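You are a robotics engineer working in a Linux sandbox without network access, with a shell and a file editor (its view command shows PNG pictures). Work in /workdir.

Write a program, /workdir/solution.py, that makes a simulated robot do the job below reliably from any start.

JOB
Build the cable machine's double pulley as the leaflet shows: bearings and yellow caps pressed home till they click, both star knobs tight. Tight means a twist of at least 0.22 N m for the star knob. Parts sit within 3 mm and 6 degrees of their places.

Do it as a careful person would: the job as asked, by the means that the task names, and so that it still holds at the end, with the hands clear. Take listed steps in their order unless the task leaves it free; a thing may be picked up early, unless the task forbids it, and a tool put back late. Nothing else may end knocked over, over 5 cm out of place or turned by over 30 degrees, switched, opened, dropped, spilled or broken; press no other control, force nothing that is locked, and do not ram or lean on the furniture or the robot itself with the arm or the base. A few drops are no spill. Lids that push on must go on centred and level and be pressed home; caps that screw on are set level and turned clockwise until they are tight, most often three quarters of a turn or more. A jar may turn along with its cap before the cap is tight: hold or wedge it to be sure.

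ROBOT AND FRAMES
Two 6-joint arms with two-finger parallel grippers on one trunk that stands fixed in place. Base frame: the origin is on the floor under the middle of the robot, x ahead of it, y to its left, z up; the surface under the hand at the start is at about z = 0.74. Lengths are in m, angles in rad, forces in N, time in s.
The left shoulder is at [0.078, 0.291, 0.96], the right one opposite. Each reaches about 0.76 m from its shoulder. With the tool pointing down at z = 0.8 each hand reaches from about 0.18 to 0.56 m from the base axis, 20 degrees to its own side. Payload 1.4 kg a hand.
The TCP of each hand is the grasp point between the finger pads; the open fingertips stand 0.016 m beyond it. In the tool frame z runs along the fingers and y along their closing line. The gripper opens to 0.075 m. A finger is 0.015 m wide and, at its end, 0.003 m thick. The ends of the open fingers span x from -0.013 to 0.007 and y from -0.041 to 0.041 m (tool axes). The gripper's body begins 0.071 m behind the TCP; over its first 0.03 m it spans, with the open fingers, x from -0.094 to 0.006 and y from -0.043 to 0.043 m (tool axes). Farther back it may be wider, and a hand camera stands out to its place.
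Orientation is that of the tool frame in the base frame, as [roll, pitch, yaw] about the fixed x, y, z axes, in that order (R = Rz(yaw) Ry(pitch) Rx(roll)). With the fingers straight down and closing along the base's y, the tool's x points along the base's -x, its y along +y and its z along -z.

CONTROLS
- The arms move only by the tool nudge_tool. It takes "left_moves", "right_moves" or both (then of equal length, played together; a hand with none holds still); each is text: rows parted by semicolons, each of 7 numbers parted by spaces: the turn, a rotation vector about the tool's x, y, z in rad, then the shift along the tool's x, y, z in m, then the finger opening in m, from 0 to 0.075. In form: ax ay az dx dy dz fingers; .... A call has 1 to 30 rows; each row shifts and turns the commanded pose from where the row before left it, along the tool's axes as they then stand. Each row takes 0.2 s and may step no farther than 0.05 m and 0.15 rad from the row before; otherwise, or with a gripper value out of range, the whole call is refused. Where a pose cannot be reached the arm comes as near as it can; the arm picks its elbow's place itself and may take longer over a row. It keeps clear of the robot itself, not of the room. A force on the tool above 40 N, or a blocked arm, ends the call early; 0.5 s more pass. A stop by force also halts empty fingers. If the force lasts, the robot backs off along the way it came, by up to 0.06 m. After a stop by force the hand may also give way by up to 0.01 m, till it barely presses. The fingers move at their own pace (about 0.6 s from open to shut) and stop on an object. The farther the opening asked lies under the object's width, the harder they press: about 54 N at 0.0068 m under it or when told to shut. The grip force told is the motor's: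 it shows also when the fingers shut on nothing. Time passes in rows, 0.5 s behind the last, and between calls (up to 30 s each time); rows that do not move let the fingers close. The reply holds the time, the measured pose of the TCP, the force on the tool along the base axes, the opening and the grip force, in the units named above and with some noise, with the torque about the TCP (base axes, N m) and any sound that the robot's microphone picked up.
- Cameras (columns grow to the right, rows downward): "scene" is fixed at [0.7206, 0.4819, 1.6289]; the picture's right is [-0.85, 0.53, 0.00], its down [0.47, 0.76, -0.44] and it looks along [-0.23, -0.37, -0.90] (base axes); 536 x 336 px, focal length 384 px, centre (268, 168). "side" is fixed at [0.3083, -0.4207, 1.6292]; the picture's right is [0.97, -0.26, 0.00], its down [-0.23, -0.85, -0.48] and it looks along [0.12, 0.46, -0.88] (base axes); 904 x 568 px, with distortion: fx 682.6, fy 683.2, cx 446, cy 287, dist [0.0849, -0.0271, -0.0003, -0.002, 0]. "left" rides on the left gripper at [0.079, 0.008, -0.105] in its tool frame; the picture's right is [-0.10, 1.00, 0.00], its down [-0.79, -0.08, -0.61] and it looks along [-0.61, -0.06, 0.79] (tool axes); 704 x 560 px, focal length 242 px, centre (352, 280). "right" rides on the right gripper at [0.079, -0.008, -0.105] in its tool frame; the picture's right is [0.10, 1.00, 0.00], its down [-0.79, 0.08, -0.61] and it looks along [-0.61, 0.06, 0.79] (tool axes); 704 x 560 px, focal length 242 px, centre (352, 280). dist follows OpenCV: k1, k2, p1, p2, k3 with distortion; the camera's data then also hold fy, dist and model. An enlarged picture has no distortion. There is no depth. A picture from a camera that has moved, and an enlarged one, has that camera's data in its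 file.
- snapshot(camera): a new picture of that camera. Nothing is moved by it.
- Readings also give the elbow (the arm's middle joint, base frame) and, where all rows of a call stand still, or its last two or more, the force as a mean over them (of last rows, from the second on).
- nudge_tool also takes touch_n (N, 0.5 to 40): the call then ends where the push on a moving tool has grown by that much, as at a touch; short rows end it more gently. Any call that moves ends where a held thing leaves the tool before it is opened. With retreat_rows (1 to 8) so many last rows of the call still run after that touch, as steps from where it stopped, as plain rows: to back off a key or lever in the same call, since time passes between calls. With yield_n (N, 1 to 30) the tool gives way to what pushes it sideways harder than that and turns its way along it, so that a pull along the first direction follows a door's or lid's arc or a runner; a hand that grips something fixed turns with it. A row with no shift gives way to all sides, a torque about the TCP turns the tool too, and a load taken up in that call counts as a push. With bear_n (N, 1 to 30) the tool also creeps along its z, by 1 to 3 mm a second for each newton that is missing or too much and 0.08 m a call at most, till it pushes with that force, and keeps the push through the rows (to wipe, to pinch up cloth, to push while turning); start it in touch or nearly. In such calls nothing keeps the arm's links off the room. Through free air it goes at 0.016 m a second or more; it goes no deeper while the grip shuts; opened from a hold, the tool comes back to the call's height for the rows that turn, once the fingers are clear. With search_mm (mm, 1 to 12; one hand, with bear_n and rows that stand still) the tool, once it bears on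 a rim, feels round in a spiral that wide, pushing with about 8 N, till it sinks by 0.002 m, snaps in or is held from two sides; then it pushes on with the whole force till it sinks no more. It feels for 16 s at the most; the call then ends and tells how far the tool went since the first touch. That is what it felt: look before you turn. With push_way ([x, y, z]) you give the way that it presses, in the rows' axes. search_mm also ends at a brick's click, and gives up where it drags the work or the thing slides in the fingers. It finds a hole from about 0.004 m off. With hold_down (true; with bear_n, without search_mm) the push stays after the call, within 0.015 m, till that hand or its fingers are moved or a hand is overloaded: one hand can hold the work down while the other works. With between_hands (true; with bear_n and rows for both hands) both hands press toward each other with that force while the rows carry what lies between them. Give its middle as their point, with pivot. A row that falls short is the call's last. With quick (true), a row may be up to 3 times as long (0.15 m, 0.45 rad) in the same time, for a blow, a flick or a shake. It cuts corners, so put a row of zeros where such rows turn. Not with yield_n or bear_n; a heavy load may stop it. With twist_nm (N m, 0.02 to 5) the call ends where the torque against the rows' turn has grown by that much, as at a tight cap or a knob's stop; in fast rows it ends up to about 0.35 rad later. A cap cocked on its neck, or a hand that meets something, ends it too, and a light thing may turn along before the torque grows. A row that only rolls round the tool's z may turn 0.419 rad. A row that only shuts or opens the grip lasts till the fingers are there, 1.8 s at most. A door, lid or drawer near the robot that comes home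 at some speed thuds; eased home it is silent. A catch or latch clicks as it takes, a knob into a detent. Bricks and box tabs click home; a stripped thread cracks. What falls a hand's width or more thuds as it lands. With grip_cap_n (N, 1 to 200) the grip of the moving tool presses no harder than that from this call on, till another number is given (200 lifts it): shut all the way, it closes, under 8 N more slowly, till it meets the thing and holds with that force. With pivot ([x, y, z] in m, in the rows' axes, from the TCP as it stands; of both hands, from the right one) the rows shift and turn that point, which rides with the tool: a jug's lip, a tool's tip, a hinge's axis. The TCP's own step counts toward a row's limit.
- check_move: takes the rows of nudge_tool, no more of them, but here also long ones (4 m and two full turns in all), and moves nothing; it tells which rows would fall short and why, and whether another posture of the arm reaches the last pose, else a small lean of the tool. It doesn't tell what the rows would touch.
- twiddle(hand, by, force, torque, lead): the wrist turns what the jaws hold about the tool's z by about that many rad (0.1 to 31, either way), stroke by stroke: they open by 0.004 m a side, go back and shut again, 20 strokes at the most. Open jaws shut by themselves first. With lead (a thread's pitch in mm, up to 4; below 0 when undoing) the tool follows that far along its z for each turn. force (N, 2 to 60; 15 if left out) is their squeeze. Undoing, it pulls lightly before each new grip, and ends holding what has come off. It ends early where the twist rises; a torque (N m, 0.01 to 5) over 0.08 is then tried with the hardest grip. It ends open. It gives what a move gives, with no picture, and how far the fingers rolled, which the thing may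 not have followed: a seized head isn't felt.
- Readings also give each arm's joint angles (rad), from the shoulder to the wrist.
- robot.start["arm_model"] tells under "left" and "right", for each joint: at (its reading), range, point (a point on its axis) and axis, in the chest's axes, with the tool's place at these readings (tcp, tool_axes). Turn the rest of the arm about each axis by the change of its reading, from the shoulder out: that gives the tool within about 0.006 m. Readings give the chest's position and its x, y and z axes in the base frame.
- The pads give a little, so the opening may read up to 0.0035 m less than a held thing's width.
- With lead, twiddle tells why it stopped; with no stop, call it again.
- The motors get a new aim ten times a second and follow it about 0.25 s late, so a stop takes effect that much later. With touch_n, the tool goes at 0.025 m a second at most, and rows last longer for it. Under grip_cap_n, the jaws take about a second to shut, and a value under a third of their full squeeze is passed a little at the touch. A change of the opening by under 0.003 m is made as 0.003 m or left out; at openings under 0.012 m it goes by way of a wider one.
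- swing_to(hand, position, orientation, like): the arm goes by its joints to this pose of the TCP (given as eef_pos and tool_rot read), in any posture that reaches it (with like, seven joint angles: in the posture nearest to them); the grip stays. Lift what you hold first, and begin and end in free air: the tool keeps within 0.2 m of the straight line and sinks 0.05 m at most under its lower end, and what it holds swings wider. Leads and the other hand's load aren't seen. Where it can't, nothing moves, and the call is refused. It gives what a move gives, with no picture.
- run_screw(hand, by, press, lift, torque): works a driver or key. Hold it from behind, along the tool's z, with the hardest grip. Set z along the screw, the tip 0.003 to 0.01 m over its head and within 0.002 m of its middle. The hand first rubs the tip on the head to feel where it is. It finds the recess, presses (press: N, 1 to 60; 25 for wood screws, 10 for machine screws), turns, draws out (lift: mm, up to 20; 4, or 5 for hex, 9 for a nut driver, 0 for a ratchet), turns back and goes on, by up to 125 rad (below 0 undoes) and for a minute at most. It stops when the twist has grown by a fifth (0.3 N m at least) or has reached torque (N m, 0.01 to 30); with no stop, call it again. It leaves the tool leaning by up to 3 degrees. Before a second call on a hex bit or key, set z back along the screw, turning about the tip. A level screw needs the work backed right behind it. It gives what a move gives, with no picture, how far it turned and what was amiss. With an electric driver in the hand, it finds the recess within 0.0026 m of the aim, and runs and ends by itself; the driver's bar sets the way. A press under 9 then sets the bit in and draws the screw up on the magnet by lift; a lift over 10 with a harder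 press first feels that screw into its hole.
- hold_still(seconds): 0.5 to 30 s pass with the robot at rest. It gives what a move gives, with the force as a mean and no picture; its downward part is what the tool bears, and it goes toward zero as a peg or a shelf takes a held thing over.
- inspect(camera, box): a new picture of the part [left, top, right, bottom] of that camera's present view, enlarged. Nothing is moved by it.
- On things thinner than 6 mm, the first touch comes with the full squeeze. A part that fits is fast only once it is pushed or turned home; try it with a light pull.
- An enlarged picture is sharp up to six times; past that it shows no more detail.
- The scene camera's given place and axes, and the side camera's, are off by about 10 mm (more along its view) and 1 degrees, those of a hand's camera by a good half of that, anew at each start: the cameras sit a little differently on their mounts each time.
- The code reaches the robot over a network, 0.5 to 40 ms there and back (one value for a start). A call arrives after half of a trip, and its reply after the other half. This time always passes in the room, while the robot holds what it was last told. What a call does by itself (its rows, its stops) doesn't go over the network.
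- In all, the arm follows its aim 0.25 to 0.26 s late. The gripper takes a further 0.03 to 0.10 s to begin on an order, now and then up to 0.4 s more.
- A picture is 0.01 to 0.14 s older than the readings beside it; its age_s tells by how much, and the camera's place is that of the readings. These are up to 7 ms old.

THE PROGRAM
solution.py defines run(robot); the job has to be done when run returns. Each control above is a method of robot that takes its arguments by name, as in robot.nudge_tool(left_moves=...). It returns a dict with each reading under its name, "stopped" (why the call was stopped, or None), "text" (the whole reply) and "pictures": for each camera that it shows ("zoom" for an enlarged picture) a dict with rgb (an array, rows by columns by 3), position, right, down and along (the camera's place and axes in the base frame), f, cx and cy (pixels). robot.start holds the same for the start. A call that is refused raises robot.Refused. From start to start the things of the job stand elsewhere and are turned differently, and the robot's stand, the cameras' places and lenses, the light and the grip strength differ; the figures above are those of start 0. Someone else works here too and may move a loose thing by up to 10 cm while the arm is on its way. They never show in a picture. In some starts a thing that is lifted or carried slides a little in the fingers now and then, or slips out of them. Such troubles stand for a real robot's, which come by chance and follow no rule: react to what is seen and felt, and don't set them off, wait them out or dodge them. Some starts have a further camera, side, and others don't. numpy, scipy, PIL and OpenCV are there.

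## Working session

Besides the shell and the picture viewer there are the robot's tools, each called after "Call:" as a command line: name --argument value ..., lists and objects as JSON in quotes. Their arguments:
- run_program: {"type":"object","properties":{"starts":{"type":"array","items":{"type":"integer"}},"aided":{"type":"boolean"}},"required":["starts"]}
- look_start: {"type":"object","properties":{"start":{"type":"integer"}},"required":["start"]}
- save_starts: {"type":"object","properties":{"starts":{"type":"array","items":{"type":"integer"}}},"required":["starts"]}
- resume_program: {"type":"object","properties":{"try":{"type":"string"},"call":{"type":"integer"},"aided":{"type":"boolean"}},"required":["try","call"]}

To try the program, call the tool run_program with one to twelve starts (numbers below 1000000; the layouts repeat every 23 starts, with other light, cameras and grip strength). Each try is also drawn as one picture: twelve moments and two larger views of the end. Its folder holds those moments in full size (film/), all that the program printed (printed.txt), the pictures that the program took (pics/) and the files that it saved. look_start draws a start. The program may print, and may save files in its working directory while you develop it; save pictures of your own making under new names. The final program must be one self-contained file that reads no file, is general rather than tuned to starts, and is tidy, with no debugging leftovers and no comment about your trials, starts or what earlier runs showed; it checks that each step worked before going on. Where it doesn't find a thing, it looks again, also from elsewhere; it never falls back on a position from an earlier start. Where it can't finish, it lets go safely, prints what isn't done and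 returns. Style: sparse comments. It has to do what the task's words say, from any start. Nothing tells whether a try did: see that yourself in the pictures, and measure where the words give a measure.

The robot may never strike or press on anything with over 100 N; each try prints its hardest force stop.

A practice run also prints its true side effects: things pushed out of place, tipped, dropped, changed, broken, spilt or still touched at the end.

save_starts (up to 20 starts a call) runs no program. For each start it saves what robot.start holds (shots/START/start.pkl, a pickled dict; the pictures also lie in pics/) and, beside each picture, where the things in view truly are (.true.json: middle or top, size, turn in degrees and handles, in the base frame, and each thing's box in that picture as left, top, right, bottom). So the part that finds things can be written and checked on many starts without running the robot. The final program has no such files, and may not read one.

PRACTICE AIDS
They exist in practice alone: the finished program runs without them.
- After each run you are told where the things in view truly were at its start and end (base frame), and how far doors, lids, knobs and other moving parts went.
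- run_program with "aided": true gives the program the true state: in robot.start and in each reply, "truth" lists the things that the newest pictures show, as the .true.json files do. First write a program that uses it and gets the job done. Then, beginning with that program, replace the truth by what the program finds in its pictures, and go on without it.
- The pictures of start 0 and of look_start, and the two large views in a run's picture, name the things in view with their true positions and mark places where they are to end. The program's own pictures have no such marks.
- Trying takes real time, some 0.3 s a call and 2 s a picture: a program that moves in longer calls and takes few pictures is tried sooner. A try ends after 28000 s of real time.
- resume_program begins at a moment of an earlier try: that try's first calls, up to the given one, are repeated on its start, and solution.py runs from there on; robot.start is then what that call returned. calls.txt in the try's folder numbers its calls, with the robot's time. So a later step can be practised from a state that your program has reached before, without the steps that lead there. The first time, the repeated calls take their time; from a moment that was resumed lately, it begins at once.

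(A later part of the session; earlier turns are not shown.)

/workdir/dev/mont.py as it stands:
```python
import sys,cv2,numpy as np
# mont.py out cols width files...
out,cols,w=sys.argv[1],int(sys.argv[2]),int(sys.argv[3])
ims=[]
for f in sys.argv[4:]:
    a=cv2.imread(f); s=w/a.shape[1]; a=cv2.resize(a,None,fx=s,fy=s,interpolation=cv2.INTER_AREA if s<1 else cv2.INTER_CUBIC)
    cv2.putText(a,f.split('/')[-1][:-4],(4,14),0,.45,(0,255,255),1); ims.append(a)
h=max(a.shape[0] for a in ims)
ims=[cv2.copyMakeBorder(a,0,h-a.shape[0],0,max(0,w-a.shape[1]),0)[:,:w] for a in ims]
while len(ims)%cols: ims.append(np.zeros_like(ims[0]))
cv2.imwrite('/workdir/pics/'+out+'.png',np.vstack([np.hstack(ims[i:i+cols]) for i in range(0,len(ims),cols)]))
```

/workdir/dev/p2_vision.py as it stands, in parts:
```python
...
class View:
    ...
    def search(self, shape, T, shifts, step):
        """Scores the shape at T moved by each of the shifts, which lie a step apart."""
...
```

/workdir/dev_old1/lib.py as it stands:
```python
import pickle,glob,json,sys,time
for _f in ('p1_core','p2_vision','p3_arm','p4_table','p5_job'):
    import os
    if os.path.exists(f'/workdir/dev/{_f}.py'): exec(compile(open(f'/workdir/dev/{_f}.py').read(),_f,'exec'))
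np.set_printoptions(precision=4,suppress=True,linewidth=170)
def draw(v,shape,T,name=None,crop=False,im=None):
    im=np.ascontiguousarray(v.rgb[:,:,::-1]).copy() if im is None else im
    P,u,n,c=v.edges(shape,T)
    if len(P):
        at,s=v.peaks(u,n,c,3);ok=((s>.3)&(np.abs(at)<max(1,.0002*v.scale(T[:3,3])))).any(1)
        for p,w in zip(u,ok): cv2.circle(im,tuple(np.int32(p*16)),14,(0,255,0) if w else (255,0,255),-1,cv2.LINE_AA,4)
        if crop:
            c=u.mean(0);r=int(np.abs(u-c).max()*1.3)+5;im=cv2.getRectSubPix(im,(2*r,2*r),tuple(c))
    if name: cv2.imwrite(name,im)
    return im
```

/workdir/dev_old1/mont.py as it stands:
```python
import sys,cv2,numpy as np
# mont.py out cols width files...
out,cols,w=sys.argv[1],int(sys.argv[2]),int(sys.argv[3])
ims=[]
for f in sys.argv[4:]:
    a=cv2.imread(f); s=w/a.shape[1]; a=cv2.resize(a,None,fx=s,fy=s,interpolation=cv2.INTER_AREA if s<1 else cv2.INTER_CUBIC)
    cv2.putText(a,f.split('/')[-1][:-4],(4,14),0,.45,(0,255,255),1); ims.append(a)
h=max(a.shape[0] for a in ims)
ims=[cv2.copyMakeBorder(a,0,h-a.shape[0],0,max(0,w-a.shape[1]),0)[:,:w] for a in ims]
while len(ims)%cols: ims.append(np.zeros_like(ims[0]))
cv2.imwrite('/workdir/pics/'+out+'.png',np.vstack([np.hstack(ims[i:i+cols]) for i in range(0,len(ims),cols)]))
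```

View /workdir/pics/m.png

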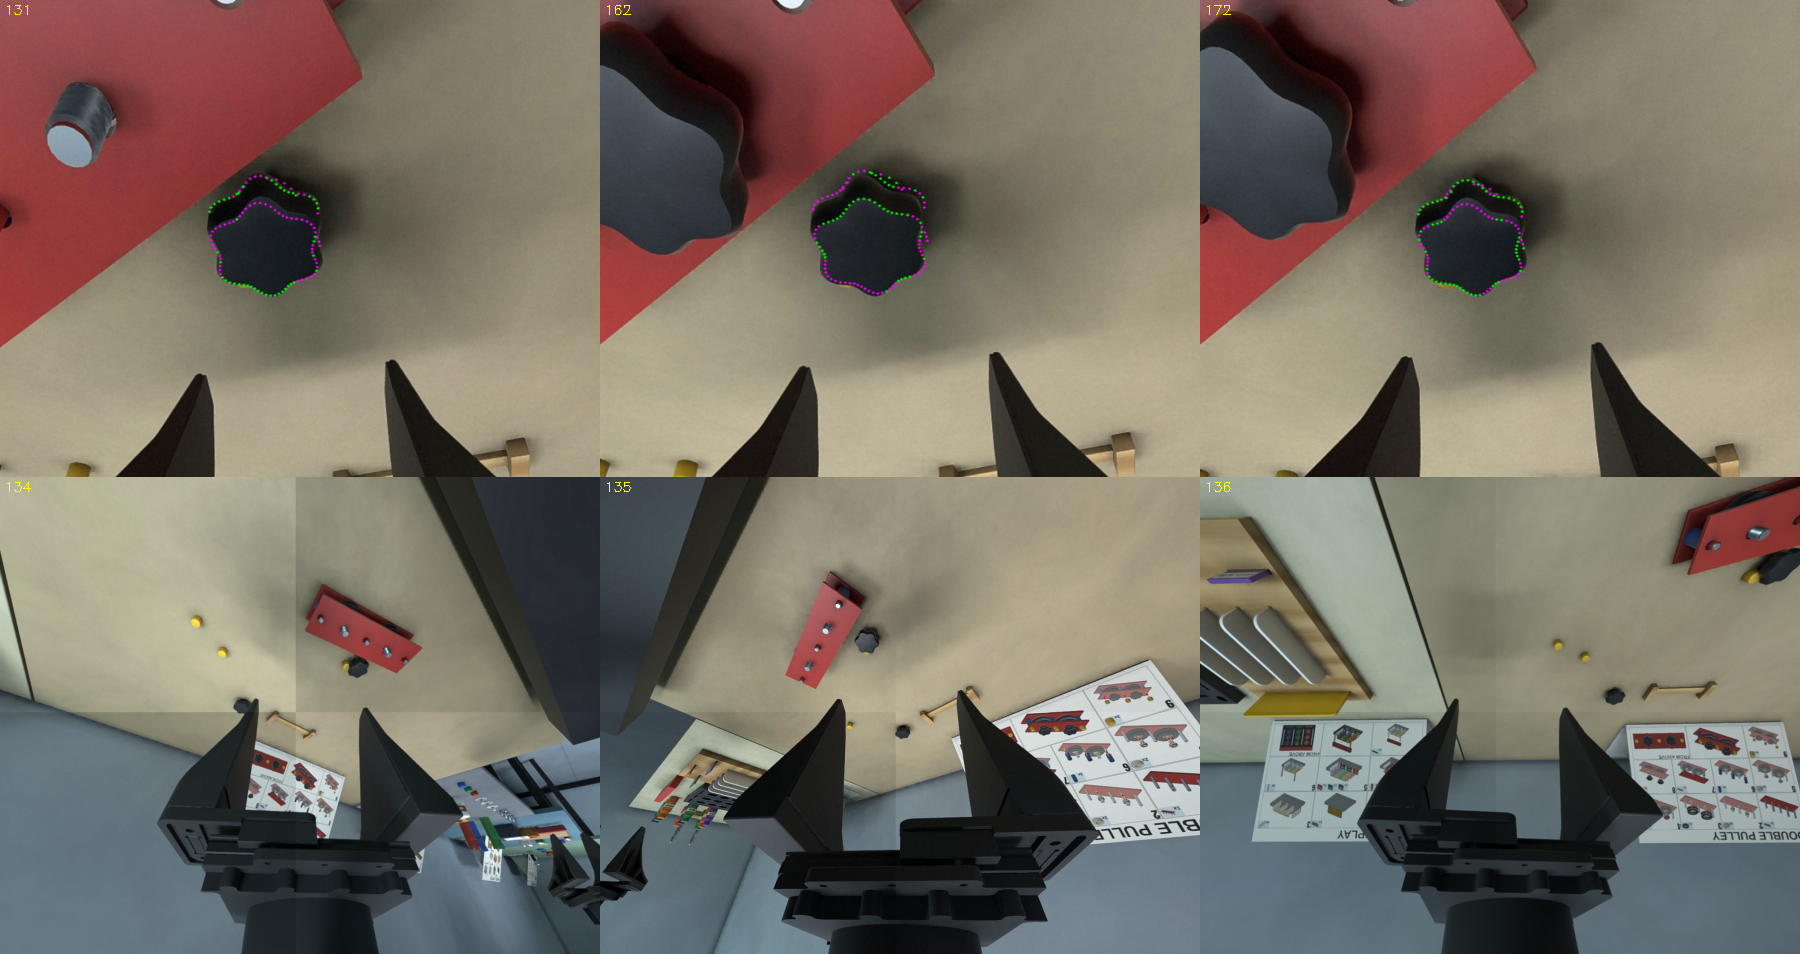

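```bash
cd /workdir; for r in runs/01[5-9]_* runs/020_*; do awk -v r=$(basename $r) '/PICK/{p=$3" "$4} /heard: thud|left the tool|left the fingers|not seen in the hand/{ if ($0 !~ /FAILED stopped/) print r, "|", p, "|", substr($0,1,110)}' $r/out.txt; done
```

```text
016_start2 | cap right | 190/35 FAILED the cap is not seen in the hand ['m', 'mount', 'thread', 'see_load']
019_start0 | bearing left | 310/57    ! stopped in row 7 (left hand): the held thing left the tool; the commanded pose is now the measured
019_start11 | bearing left | 291/59    ! stopped in row 6 (left hand): the held thing left the tool; the commanded pose is now the measured
019_start5 | cover plate | 572/112    ! stopped in row 4 (left hand): the held thing left the tool; the commanded pose is now the measure
019_start6 | sheave left | 127/28 FAILED the sheave is not seen in the hand ['mount', 'thread', 'see_load']
019_start6 | cover plate | 603/120    ! stopped in row 4 (left hand): the held thing left the tool; the commanded pose is now the measure
019_start9 | cover plate | 537/103    ! stopped in row 12 (left hand): the held thing left the tool; the commanded pose is now the measur
020_start0 | axle plate | 58/13    ! stopped in row 11 (right hand): the held thing left the tool; the commanded pose is now the measure
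020_start0 | axle plate | 87/17    ! stopped in row 9 (left hand): the held thing left the tool; the commanded pose is now the measured 
020_start11 | bearing left | 380/67    ! stopped in row 6 (left hand): the held thing left the tool; the commanded pose is now the measured
020_start11 | cover plate | 721/126    ! stopped in row 8 (left hand): the held thing left the tool; the commanded pose is now the measure
020_start25 | star knob | 1120/156    ! stopped in row 6 (right hand): the held thing left the tool; the commanded pose is now the measu
020_start27 | sheave left | 161/38 FAILED the sheave is not seen in the hand ['mount', 'thread', 'see_load']
020_start27 | cover plate | 613/121    ! heard: thud | stopped in row 6 (left hand): the held thing left the tool; the commanded pose is n
020_start30 | star knob | 592/117 FAILED the star knob is not seen in the hand ['mount', 'thread', 'see_load']
020_start6 | sheave left | 125/26 FAILED the sheave is not seen in the hand ['mount', 'thread', 'see_load']
020_start6 | sheave left | 200/38    ! stopped in row 10 (left hand): the held thing left the tool; the commanded pose is now the measure
020_start6 | sheave left | 234/42    ! stopped in row 7 (left hand): the held thing left the tool; the commanded pose is now the measured
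020_start9 | sleeve right | 505/107    ! stopped in row 8 (right hand): the held thing left the tool; the commanded pose is now the measur
```

```bash
cd /workdir; for r in runs/019_* runs/020_*; do grep -h "FAILED" $r/out.txt | sed -E 's/^[0-9]+\/[0-9]+ //' ; done | sort | uniq -c | sort -rn | cut -c1-230
```

```text
     18 FAILED no cap can be fetched ['mount', 'fetch']
     10 FAILED there is no way to move the cover plate ['mount', 'fetch', 'bring', 'carry']
      9 FAILED the star knob is not where it was ['mount', 'fetch', 'pick', 'measure', 'see_thing']
      5 FAILED no star knob can be fetched ['mount', 'fetch']
      5 FAILED no arm reaches the post of the star knob ['mount', 'hover']
      3 FAILED the star knob is not tight ['mount', 'screw']
      3 FAILED the spacer is not where it was ['mount', 'fetch', 'pick', 'measure', 'see_thing']
      3 FAILED the sheave is not seen in the hand ['mount', 'thread', 'see_load']
      3 FAILED the right arm does not reach ['free_hands', 'lift', 'straight', 'need']
      3 FAILED the left arm does not reach ['mount', 'fetch', 'bring', 'carry', 'pick', 'straddle', 'poised', 'need']
      3 FAILED the cap is not on its post ['mount', 'height_on_post']
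      2 FAILED the right arm does not reach ['mount', 'fetch', 'bring', 'carry', 'pick', 'straddle', 'poised', 'need']
      2 FAILED the cover plate is not between the fingers ['mount', 'fetch', 'bring', 'carry', 'pick', 'grip']
      2 FAILED the bearing is not where it was ['mount', 'fetch', 'pick', 'measure', 'see_thing']
      2 FAILED the bearing is not on its post ['mount', 'height_on_post']
      2 FAILED stopped in row 7 (left hand): the held thing left the tool; the commanded pose is now the measured one ['mount', 'thread', 'lift', 'follow', '_logged', 'play']
      2 FAILED stopped in row 6 (left hand): the held thing left the tool; the commanded pose is now the measured one ['mount', 'thread', 'lift', 'follow', '_logged', 'play']
      1 FAILED the star knob is not where it was ['mount', 'fetch', 'bring', 'carry', 'pick', 'measure', 'see_thing']
      1 FAILED the star knob is not seen in the hand ['mount', 'thread', 'see_load']
      1 FAILED the star knob is not on its post ['mount', 'screw', 'height_on_post']
      1 FAILED the spacer is not between the fingers ['mount', 'fetch', 'pick', 'grip']
      1 FAILED the sleeve is not where it was ['mount', 'fetch', 'pick', 'measure', 'see_thing']
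      1 FAILED the sleeve is not where it was ['mount', 'fetch', 'bring', 'carry', 'pick', 'measure', 'see_thing']
      1 FAILED the sheave is not where it was ['mount', 'fetch', 'pick', 'measure', 'see_thing']
      1 FAILED the sheave is not on its post ['mount', 'height_on_post']
      1 FAILED the right arm does not reach ['mount', 'screw', 'twist', 'need']
      1 FAILED the right arm does not reach ['mount', 'screw', 'twist', '_logged', 'play']
      1 FAILED the right arm does not reach ['mount', 'fetch', 'bring', 'carry', 'pick', 'straddle', 'trim', 'pulse', '_logged', 'play']
      1 FAILED the cap does not go on its post ['mount', 'thread']
      1 FAILED the axle plate is not seen ['mount', 'screw', 'height_on_post', 'see_mounted', 'see_plate']
      1 FAILED stopped in row 9 (left hand): the held thing left the tool; the commanded pose is now the measured one ['set_up', 'carry', 'put_down', 'travel', 'cross', 'lift', 'follow', '_logged', 'play']
      1 FAILED stopped in row 8 (right hand): the held thing left the tool; the commanded pose is now the measured one ['mount', 'thread', 'sink', 'follow', '_logged', 'play']
      1 FAILED stopped in row 8 (left hand): the held thing left the tool; the commanded pose is now the measured one ['mount', 'fetch', 'bring', 'carry', 'put_down', 'travel', 'cross', 'lift', 'follow', '_logged', 'play']
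      1 FAILED stopped in row 6 (right hand): the held thing left the tool; the commanded pose is now the measured one ['mount', 'screw', 'twist', '_logged', 'play']
      1 FAILED stopped in row 6 (left hand): the held thing left the tool; the commanded pose is now the measured one ['mount', 'thread', 'travel', 'cross', 'follow', '_logged', 'play']
      1 FAILED stopped in row 4 (left hand): the held thing left the tool; the commanded pose is now the measured one ['mount', 'thread', 'follow', '_logged', 'play']
      1 FAILED stopped in row 4 (left hand): the held thing left the tool; the commanded pose is now the measured one ['mount', 'fetch', 'bring', 'carry', 'put_down', 'travel', 'cross', 'lift', 'follow', '_logged', 'play']
      1 FAILED stopped in row 12 (left hand): the held thing left the tool; the commanded pose is now the measured one ['mount', 'fetch', 'bring', 'carry', 'put_down', 'travel', 'cross', 'lift', 'follow', '_logged', 'play']
      1 FAILED stopped in row 11 (right hand): the held thing left the tool; the commanded pose is now the measured one ['set_up', 'carry', 'put_down', 'travel', 'cross', 'lift', 'follow', '_logged', 'play']
      1 FAILED stopped in row 10 (left hand): the held thing left the tool; the commanded pose is now the measured one ['mount', 'thread', 'lift', 'follow', '_logged', 'play']
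```

```bash
cd /workdir/dev; sed -n 1,47p ../runs/020_start31/out.txt | cut -c1-150 | grep -v cand; python3 sh.py 020_start31 2 900 0r 6r 12r 13r; cat t6.py
```

```text
13/1 SURVEY 0 {'spacer': 4, 'sheave': 2, 'bearing': 2, 'sleeve': 1, 'cover plate': 1, 'star knob': 1, 'cap': 2}
19/2    slab [411.1 21.0] r 0.75 q 0.76 n 302
19/2    slab [629.2 -24.5] r 0.63 q 0.19 n 83
19/2    slab [750.8 -208.0] r 0.19 q 0.18 n 46
19/2    slab [676.5 -212.5] r 0.13 q 0.15 n 30
25/4 plate left q 0.85 n 380 [-28.7 -14.9 30.2 10.4 -3.9 3.5]
28/5 plate left q 0.88 n 385 [1.8 2.6 -2.0 -2.7 -0.8 0.1]
31/6 plate left q 0.89 n 386 [0.7 -1.4 -1.1 -0.2 -0.9 -0.5]
34/7 plate left q 0.85 n 377 [-0.6 -2.6 3.1 0.1 -0.3 0.4]
34/7    slab [611.0 -30.4] r 0.63 q 0.59 n 157
34/7    slab [723.0 -212.4] r 0.19 q 0.16 n 18
34/7    slab [676.6 -215.9] r 0.13 q 0.20 n 23
34/7    leaflet [7.0 -19.0 1586.5 97.9 -19.5 -13.3] q 0.93 n 97
34/7 SURVEY 1 {'spacer': 2, 'bearing': 1, 'cap': 1}
40/9 plate right q 0.75 n 334 [9.2 1.3 2.1 6.6 5.4 0.6]
43/10 plate right q 0.76 n 348 [1.8 -3.5 -4.6 -0.1 -0.0 -1.6]
46/11 plate right q 0.79 n 343 [-2.2 1.6 4.3 -0.7 -0.3 0.6]
49/12 plate right q 0.81 n 323 [1.0 1.2 -5.3 0.6 -0.3 0.0]
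55/13 SURVEY 2 {'bearing': 1}
63/14 SURVEY 3 {}
63/14 stations 137 [np.float64(8.79), np.float64(8.97), np.float64(8.97), np.float64(8.97), np.float64(9.04)] now inf
from lib import *
rows=[]
for s in sys.argv[1:]:
    v,_=pic('019_start'+s,0);g=Ground(v)
    st=pickle.load(open('/workdir/shots/%s/start.pkl'%s,'rb'))
    g2=Ground(View(st['pictures']['scene'],v.T))
    m=cv2.merge([np.uint8(g2.top[::-1,::-1]*255),np.uint8(g.top[::-1,::-1]*255),np.uint8(g.top[::-1,::-1]*255)])
    rows.append(np.hstack([cv2.resize(v.rgb[:,:,::-1],(440,275)),cv2.resize(g2.view.rgb[:,:,::-1],(440,275)),cv2.resize(m,(500,275))]))
cv2.imwrite('/workdir/pics/m.png',np.vstack(rows))
```

View /workdir/pics/m.png

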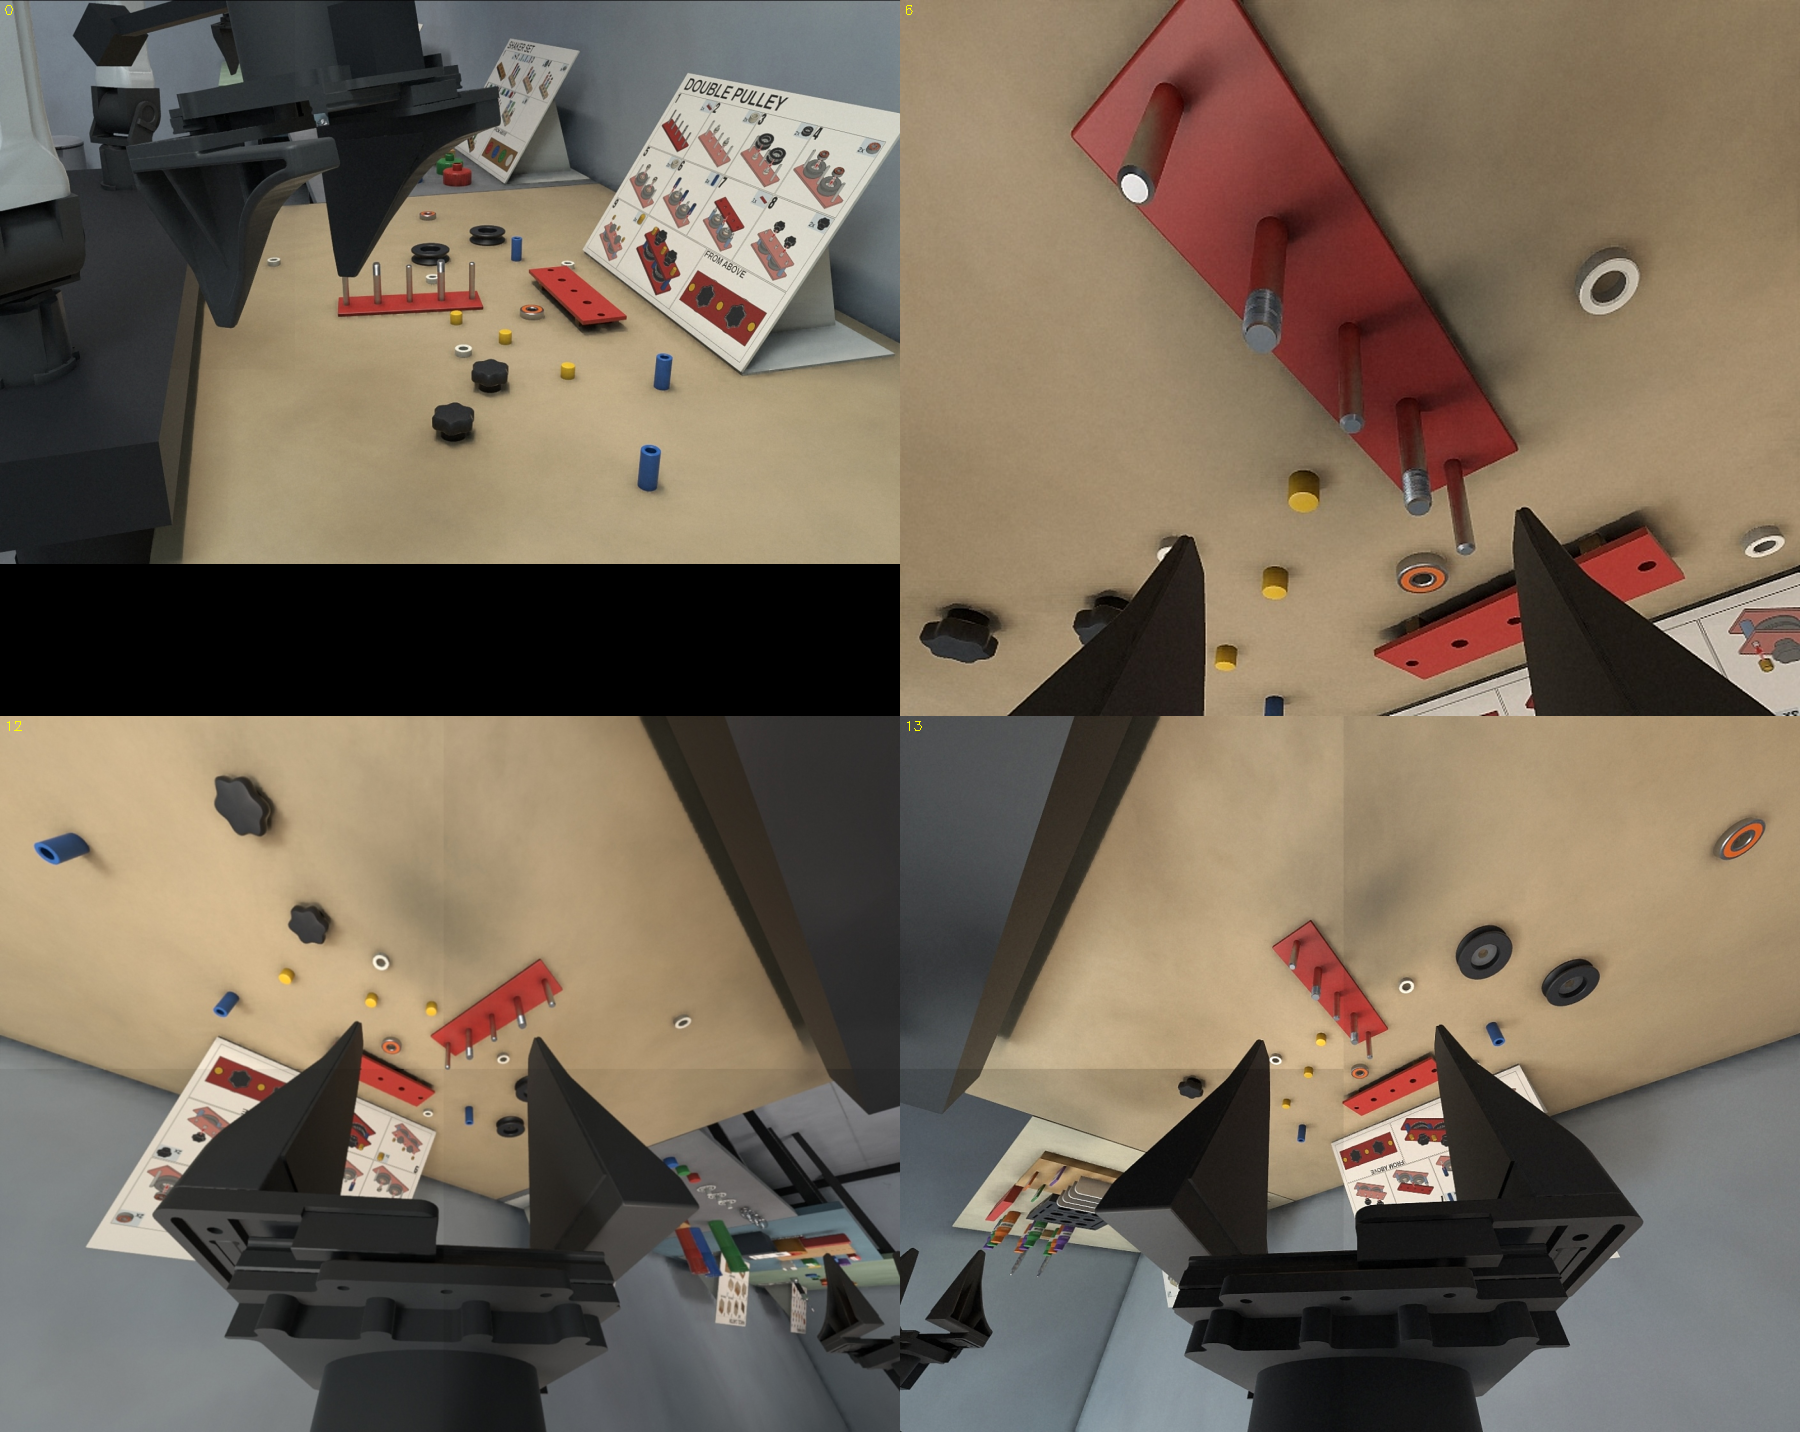

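```bash
cd /workdir; grep -B14 -m1 "left the tool" runs/020_start9/out.txt | cut -c1-170; echo; grep -B12 -A14 -m1 "left the tool" runs/020_start25/out.txt | cut -c1-170; echo; grep -B5 "does not reach" runs/020_start33/out.txt | cut -c1-170; echo; grep -B6 "not between" runs/020_start31/out.txt | cut -c1-170; echo;  grep -B6 "does not reach" runs/020_start1/out.txt | cut -c1-170
```

```text
487/102 at [2.3 -0.2 28.5]
489/102 grip w 14.1 f 30
491/103 load sleeve q 0.91 n 99 [8.7 0.7 -5.3 0.9 -0.6 -0.4] w 14.1
491/103 THREAD sleeve 0.081 cost 0.90 yaw 180 [23.1 -0.6 40.1] [-468.7 21.0 -883.1]
493/104 plate right q 0.76 n 144 [1.7 -0.5 -0.0 -0.4 1.0 -0.1]
494/105 load sleeve q 0.75 n 82 [-0.7 -0.2 0.3 0.0 0.0 -0.1] w 14.1
494/105 post q 0.83 n 50 [0.0 -0.1 -0.0]
496/106 plate right q 0.69 n 128 [0.4 1.0 0.6 -0.0 0.2 0.0]
500/107 plate right q 0.70 n 126 [1.5 0.2 -0.4 0.3 0.0 -0.1]
500/107 aligned [0.0 0.0 -0.4] [0.1 0.0 -1.0 1.1] [-1.5 1.1 3.1]
501/107 dipped [0.8 -0.6 -2.6]
502/107 felt [2.0 -0.6 -5.6] [0.7 0.5 0.4]
503/107 sunk [1.0 -0.4 39.0] [-0.3  0.   0.3]
504/107 sunk [-1.3 0.2 20.9] [ 0.1  1.  -0.4]
505/107    ! stopped in row 8 (right hand): the held thing left the tool; the commanded pose is now the measured one

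1091/155   twist 0.196 of 0.200: 0.04 [-0.01  0.18  0.13  2.    3.5   8.7 ] [-1.4 2.5 -0.4]
1092/155   twist 0.195 of 0.200: 0.00 [0.09 0.1  0.09 1.5  3.6  8.3 ] [-1.3 3.0 -0.6]
1093/155   twist 0.196 of 0.200: 0.01 [0.04 0.08 0.1  2.3  2.7  9.4 ] [-1.0 3.2 -1.1]
1094/155   twist 0.199 of 0.200: -0.02 [0.03 0.11 0.07 2.4  3.2  8.9 ] [-0.8 3.7 -1.1]
1095/155   twist 0.200 of 0.200: -0.02 [-0.16  0.18  0.07  1.6   4.3   8.5 ] [-0.5 4.0 -1.1]
1096/155   twist 0.197 of 0.200: 0.00 [0.05 0.11 0.09 2.2  3.   9.1 ] [-0.6 3.3 -1.3]
1097/155   twist 0.197 of 0.200: 0.01 [-0.11  0.3   0.1   2.9   2.4   8.  ] [-0.9 1.8 -1.2]
1098/155   twist 0.184 of 0.189: 0.00 [0.05 0.19 0.09 1.8  2.6  9.1 ] [-0.5 2.0 -1.3]
1103/156 plate right q 0.64 n 180 [-0.4 0.6 14.2 -1.9 -1.2 0.2]
1103/156 mounted star knob q 0.71 n 77 [-0.1 0.1 0.7] [0.2 -1.5 1000.0]
1117/156 at [2.9 4.4 18.0]
1119/156 grip w 37.5 f 49
1120/156    ! stopped in row 6 (right hand): the held thing left the tool; the commanded pose is now the measured one
1120/156 FAILED stopped in row 6 (right hand): the held thing left the tool; the commanded pose is now the measured one ['mount', 'screw', 'twist', '_logged', 'play']
1135/157    slab [624.3 694.6] r 0.32 q 0.20 n 67
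1135/157    slab [296.3 28.1] r 0.27 q 0.61 n 265
1135/157    slab [283.9 -26.5] r 0.22 q 0.26 n 112
1135/157    slab [314.0 106.4] r 0.21 q 0.33 n 143
1138/158 plate left q 0.57 n 236 [-5.5 -22.4 -0.1 0.1 1.2 -0.5]
1138/158    cand cap [677.4 -148.1] r 0.61 q 0.68 n 63
1138/158    cand cap [571.9 -7.4] r 0.56 q 0.68 n 63
1138/158    cand cap [488.8 -221.2] r 0.51 q 0.73 n 67
1138/158 SURVEY 0 {}
1138/158 CHECKPOINT 13 sim 1956 real 3601 cpu 95
1141/159 plate left q 0.77 n 128 [1.5 23.8 0.1 -1.5 -0.5 1.8]
1141/159 mounted star knob q 0.71 n 82 [-0.0 0.4 0.5] [-1.0 4.2 1000.0]
1141/159 SCREW left [   6.     -163.9929   26.0071]

562/112 mounted sleeve q 0.81 n 47 [0.1 0.1 -0.0] [-1.5 -0.5 1000.0]
562/112 CHECKPOINT 11 sim 870 real 1065 cpu 33
562/112 PICK cover plate left yaw 4 tilt 28 [651.0 216.2 754.0]
565/113 thing cover plate q 0.79 n 199 [-1.9 -18.1 41.2 13.6 13.3 5.7] [664.6 229.5 759.7]
567/114 thing cover plate q 0.75 n 177 [-0.7 -2.5 1.0 1.5 0.9 0.6] [666.1 230.3 760.3]
567/114 FAILED the left arm does not reach ['mount', 'fetch', 'bring', 'carry', 'pick', 'straddle', 'poised', 'need']
--
1306/197 mounted cap q 0.84 n 77 [-0.0 0.4 0.9] [-2.6 -0.6 1000.0]
1306/197 CHECKPOINT 16 sim 2172 real 3955 cpu 87
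1306/197 PICK cap left yaw 15 tilt 43 [716.2 232.7 740.0]
1309/198 thing cap q 0.80 n 73 [0.0 -0.8 -0.5 12.6 2.2 5.8] [728.8 234.8 745.8]
1311/199 thing cap q 0.87 n 80 [0.2 -1.4 -93.7 0.0 3.2 2.9] [728.9 238.1 748.7]
1320/199 FAILED the left arm does not reach ['mount', 'fetch', 'bring', 'carry', 'pick', 'straddle', 'poised', 'need']

116/24 CHECKPOINT 1 sim 187 real 236 cpu 25
116/24 PICK spacer right yaw 45 tilt 20 [460.1 98.3 740.0]
119/25 thing spacer q 0.99 n 96 [0.5 -0.1 0.0 -2.2 3.8 0.7] [457.9 102.1 740.7]
121/26 thing spacer q 1.00 n 97 [0.4 -0.4 -0.4 -1.7 0.3 0.7] [456.2 102.4 741.3]
142/26 at [-2.5 -1.6 0.0]
144/26 grip w 13.1 f 0
145/26 FAILED the spacer is not between the fingers ['mount', 'fetch', 'pick', 'grip']

1333/161   twist -0.023 of 0.200: -0.02 [ 0.01  0.04  0.08 -3.9  -5.1  12.8 ] [-4.2 -0.4 -4.9]
1334/161   twist -0.025 of 0.200: -0.02 [ 0.04  0.03  0.08 -5.   -5.9  13.5 ] [-4.3 -0.6 -4.8]
1335/161   twist -0.028 of 0.200: 0.01 [-0.03  0.3   0.11 -2.3  -4.9  13.  ] [-4.3 -0.4 -4.8]
1336/161   twist -0.026 of 0.200: 0.00 [-0.05  0.16  0.1  -3.1  -4.8  13.4 ] [-4.3 -0.5 -4.8]
1337/161   twist -0.024 of 0.200: 0.02 [ 0.05  0.13  0.12 -2.7  -5.3  13.4 ] [-4.2 -0.4 -5.0]
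1338/161   twist -0.030 of 0.200: 0.00 [ 0.03  0.36  0.1  -2.8  -4.5  14.1 ] [-4.0 -0.6 -4.9]
1338/161 FAILED the right arm does not reach ['mount', 'screw', 'twist', 'need']
```

```bash
cd /workdir; python3 - <<'E'
import re,glob,collections,numpy as np
S=collections.defaultdict(list)
for f in sorted(glob.glob('runs/020_*/out.txt')):
    k=None;sh=[]
    for l in open(f):
        w=l.split()
        if len(w)<2: continue
        if w[1]=='PICK': k=w[2]+('*' if float(re.search(r'tilt (-?\d+)',l)[1])>27 else '');sh=[]
        if w[1]=='SCREW': k='screw'
        if w[1]=='at':
            v=[float(x) for x in re.search(r'\[(.*)\]',l)[1].split()];S[k].append((v[2],f.split('/')[1][9:],w[0]))
for k,v in S.items():
    z=np.array([a for a,_,_ in v]);print(k,len(z),np.percentile(z,[0,10,50,90,100]).round(1),sorted(v)[-3:])
E
```

```text
axle 12 [33.9 34.4 37.  39.1 40.3] [(38.6, '25', '35/8'), (39.1, '1', '48/13'), (40.3, '11', '98/17')]
spacer 49 [-0.8 -0.2  0.1  0.4  0.6] [(0.5, '26', '336/69'), (0.5, '26', '405/79'), (0.6, '27', '59/13')]
sheave 29 [1.  1.1 1.6 1.9 2.4] [(1.9, '9', '153/35'), (2.2, '25', '164/37'), (2.4, '26', '198/40')]
bearing 27 [-0.9 -0.2  0.7  1.8  7. ] [(1.9, '26', '229/47'), (2.9, '25', '260/54'), (7.0, '5', '241/53')]
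spacer* 8 [0.1 0.2 0.4 0.5 0.5] [(0.5, '27', '374/79'), (0.5, '31', '519/86'), (0.5, '5', '334/72')]
sleeve 35 [16.  20.4 22.4 24.8 28.5] [(25.4, '31', '658/108'), (27.0, '1', '454/88'), (28.5, '9', '487/102')]
cover* 11 [0.  0.9 1.3 1.6 2. ] [(1.5, '6', '619/119'), (1.6, '9', '539/112'), (2.0, '11', '718/126')]
cover 12 [-8.1  0.4  0.8  1.1  1.1] [(1.0, '6', '637/121'), (1.1, '25', '588/112'), (1.1, '26', '605/114')]
star 22 [10.2 11.6 12.9 14.8 15.6] [(14.8, '0', '611/121'), (15.0, '11', '1176/163'), (15.6, '27', '739/141')]
screw 273 [ 9.3 11.9 13.3 14.7 18. ] [(16.7, '0', '644/128'), (17.0, '25', '1039/153'), (18.0, '25', '1117/156')]
cap 30 [1.3 1.6 2.3 3.2 3.6] [(3.4, '30', '1219/173'), (3.4, '5', '1230/179'), (3.6, '33', '1375/206')]
sleeve* 9 [17.4 20.  23.3 25.3 26.1] [(24.9, '33', '413/86'), (25.1, '11', '647/116'), (26.1, '26', '479/94')]
cap* 4 [1.7 1.9 2.8 4.  4.4] [(2.5, '5', '1212/177'), (3.0, '9', '1231/185'), (4.4, '25', '1363/189')]
axle* 2 [33.6 34.1 36.  37.8 38.3] [(33.6, '26', '51/13'), (38.3, '30', '43/8')]
sheave* 3 [0.9 0.9 1.1 1.5 1.6] [(0.9, '31', '231/40'), (1.1, '30', '165/33'), (1.6, '26', '174/38')]
star* 2 [11.3 11.8 14.  16.2 16.7] [(11.3, '33', '944/155'), (16.7, '6', '1020/151')]
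```

```bash
cd /workdir; grep -n "SCREW\|FAILED" runs/020_start1/out.txt | cut -c1-150; awk -F/ '$1>=1285 && $1<=1322' runs/020_start1/out.txt | cut -c1-170 | head -40; echo; grep -B5 -A5 "^241/53 at" runs/020_start5/out.txt | cut -c1-170; grep -B6 -A4 " at .*-8.1\]" runs/020_*/out.txt | cut -c1-170
```

```text
386:765/129 SCREW right [  6.     -53.9559 136.0441]
556:1038/150 SCREW right [ 12.     -36.4782 153.5218]
730:1338/161 FAILED the right arm does not reach ['mount', 'screw', 'twist', 'need']
744:1359/164 SCREW left [   6.     -145.2964   44.7036]
1285/161   twist 0.199 of 0.200: 0.02 [-0.04  0.33  0.12  0.6  -3.4  14.8 ] [0.7 2.3 -3.2]
1286/161   twist 0.202 of 0.200: -0.03 [ 0.2   0.16  0.07 -0.8  -5.1  14.3 ] [0.2 2.0 -3.4]
1287/161   twist 0.195 of 0.200: -0.01 [ 0.15  0.22  0.09 -1.2  -4.7  14.3 ] [-0.3 1.8 -3.5]
1288/161   twist 0.199 of 0.200: 0.00 [-0.02  0.07  0.1  -2.2  -4.   14.7 ] [-1.4 0.5 -3.6]
1289/161   twist 0.197 of 0.200: 0.01 [ 0.05  0.1   0.11 -2.1  -3.1  14.9 ] [-1.9 -0.3 -3.7]
1290/161   twist 0.195 of 0.200: 0.00 [ 0.07  0.1   0.1  -1.6  -2.3  16.1 ] [-2.3 -1.2 -3.9]
1291/161   twist 0.045 of 0.200: -0.01 [ 0.3   0.15  0.09 -2.1  -5.9  14.2 ] [-2.9 -1.3 -4.1]
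1292/161   twist -0.022 of 0.200: 0.04 [ 0.56  0.14  0.14 -1.4  -5.8  14.  ] [-2.5 -0.9 -4.1]
1293/161   twist -0.026 of 0.200: 0.01 [ 0.18  0.07  0.11 -3.2  -5.6  15.3 ] [-2.5 -0.8 -4.1]
1294/161   twist -0.023 of 0.200: 0.00 [ 0.47  0.08  0.1  -2.2  -6.3  14.6 ] [-2.1 -0.5 -4.2]
1295/161   twist -0.024 of 0.200: 0.01 [ 0.29  0.18  0.11 -2.6  -6.2  14.  ] [-2.7 -0.8 -4.2]
1296/161   twist -0.024 of 0.200: 0.03 [ 0.43  0.14  0.13 -2.1  -7.2  14.5 ] [-2.6 -0.5 -4.2]
1297/161   twist -0.016 of 0.200: -0.03 [ 0.44  0.06  0.07 -3.4  -6.3  13.8 ] [-2.8 -1.5 -4.5]
1298/161   twist -0.025 of 0.200: 0.03 [ 0.16  0.08  0.13 -2.5  -5.7  14.3 ] [-2.8 -1.5 -4.5]
1299/161   twist -0.030 of 0.200: 0.03 [ 0.08  0.12  0.13 -2.3  -2.5  15.8 ] [-2.7 -1.5 -4.5]
1300/161   twist -0.025 of 0.200: 0.00 [ 0.44  0.1   0.1  -4.   -5.4  14.2 ] [-2.5 -1.5 -4.6]
1301/161   twist -0.022 of 0.200: 0.00 [ 0.21  0.08  0.1  -1.9  -5.   15.  ] [-2.6 -1.3 -4.7]
1302/161   twist -0.023 of 0.200: 0.01 [ 0.27  0.08  0.11 -2.9  -5.7  15.4 ] [-2.6 -1.1 -4.7]
1303/161   twist -0.019 of 0.200: -0.03 [ 0.31  0.13  0.07 -3.3  -5.3  14.4 ] [-2.9 -1.3 -4.8]
1304/161   twist -0.025 of 0.200: -0.01 [ 0.1   0.06  0.09 -2.4  -4.4  14.4 ] [-3.0 -1.3 -4.7]
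1305/161   twist -0.027 of 0.200: -0.01 [ 0.09  0.06  0.09 -3.6  -5.4  13.4 ] [-3.1 -1.2 -4.9]
1306/161   twist -0.024 of 0.200: -0.01 [ 0.2   0.08  0.09 -4.1  -4.8  14.7 ] [-3.0 -1.2 -4.9]
1307/161   twist -0.024 of 0.200: 0.05 [ 0.2   0.09  0.15 -3.3  -6.   13.  ] [-3.0 -0.8 -5.1]
1308/161   twist -0.027 of 0.200: 0.01 [ 0.03  0.09  0.11 -2.5  -2.5  17.1 ] [-3.0 -0.8 -5.1]
1309/161   twist -0.028 of 0.200: 0.04 [ 0.01  0.02  0.14 -3.1  -4.1  13.9 ] [-3.2 -0.8 -5.1]
1310/161   twist -0.026 of 0.200: 0.01 [-0.02  0.08  0.11 -1.8  -4.4  14.3 ] [-3.2 -0.6 -5.1]
1311/161   twist -0.024 of 0.200: 0.01 [ 0.01  0.11  0.11 -1.7  -3.9  14.3 ] [-3.2 -0.5 -5.1]
1312/161   twist -0.020 of 0.200: 0.00 [ 0.05  0.1   0.1  -2.4  -5.   14.2 ] [-3.1 -0.5 -5.2]
1313/161   twist -0.027 of 0.200: 0.00 [-0.02  0.1   0.1  -3.3  -3.7  15.8 ] [-3.2 -0.5 -5.3]
1314/161   twist -0.023 of 0.200: -0.03 [ 0.02  0.13  0.07 -3.1  -5.2  14.5 ] [-3.2 -0.4 -5.1]
1315/161   twist -0.025 of 0.200: 0.02 [ 0.04  0.11  0.12 -2.5  -3.2  14.3 ] [-3.3 -0.4 -5.2]
1316/161   twist -0.022 of 0.200: 0.02 [ 0.04  0.13  0.12 -3.3  -4.2  13.7 ] [-3.4 -0.4 -5.2]
1317/161   twist -0.026 of 0.200: 0.02 [ 0.01  0.08  0.12 -2.5  -3.1  15.8 ] [-3.3 -0.5 -5.2]
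1318/161   twist -0.021 of 0.200: -0.03 [ 0.14 -0.02  0.07 -2.2  -6.   13.6 ] [-3.6 -0.5 -5.3]
1319/161   twist -0.021 of 0.200: -0.01 [ 0.18  0.04  0.09 -3.   -5.6  14.  ] [-3.7 -0.4 -5.2]
1320/161   twist -0.022 of 0.200: -0.02 [ 0.08  0.13  0.08 -1.8  -2.9  14.9 ] [-3.4 -0.4 -5.3]
1321/161   twist -0.025 of 0.200: 0.03 [ 0.02  0.15  0.13 -0.9  -0.4  17.6 ] [-3.4 -0.4 -5.1]
1322/161   twist -0.024 of 0.200: -0.01 [ 0.01  0.12  0.09 -2.4  -4.3  15.1 ] [-3.6 -0.5 -5.1]

230/51 PICK bearing left yaw 60 tilt -20 [226.2 333.5 740.0]
233/52 thing bearing q 0.66 n 87 [0.0 -0.0 -97.5 0.3 -0.7 -1.0] [226.5 332.8 739.0]
235/53 thing bearing q 0.65 n 86 [-0.1 0.5 0.3 1.2 0.6 -1.4] [227.7 333.4 737.6]
240/53 short [3.5]
241/53 short [3.6]
241/53 at [1.4 -3.3 7.0]
243/53 grip w 28.6 f 53
243/53 PUT bearing [490.0 275.0 740.0] 0.0
247/53 down [488.1 276.4 737.8] w 28.6
250/53 PICK bearing left yaw 0 tilt 20 [488.1 276.4 740.0]
253/54 thing bearing q 0.95 n 125 [-0.4 -0.0 0.0 2.3 -1.5 -0.5] [490.4 275.0 739.5]
runs/020_start5/out.txt-526/107 mounted sleeve q 0.73 n 41 [0.1 -0.8 1.0] [-6.2 2.0 1000.0]
runs/020_start5/out.txt-526/107 CHECKPOINT 11 sim 797 real 1063 cpu 39
runs/020_start5/out.txt-526/107 PICK cover plate left yaw -42 tilt 20 [530.0 458.0 754.0]
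runs/020_start5/out.txt-530/108 thing cover plate q 0.78 n 175 [8.0 17.9 -1.7 -4.6 -3.4 -0.2] [525.4 454.6 753.8]
runs/020_start5/out.txt-532/109 thing cover plate q 0.84 n 194 [2.7 -9.8 -0.5 0.8 -0.9 -0.8] [526.1 453.8 753.1]
runs/020_start5/out.txt-538/109 short [-3.1]
runs/020_start5/out.txt:538/109 at [-3.5 -1.7 -8.1]
runs/020_start5/out.txt-540/109 grip w 55.9 f 53
runs/020_start5/out.txt-542/110 load cover plate q 0.75 n 160 [0.1 -2.6 -1.0 -0.5 -0.0 0.2] w 55.9
runs/020_start5/out.txt-542/110 THREAD cover plate 0.0 cost 0.35 yaw 0 [-0.6 -0.0 10.1] [-359.2 -13.4 -933.2]
runs/020_start5/out.txt-545/111 plate left q 0.68 n 146 [0.7 -1.2 -1.6 0.8 -0.0 -0.8]
```

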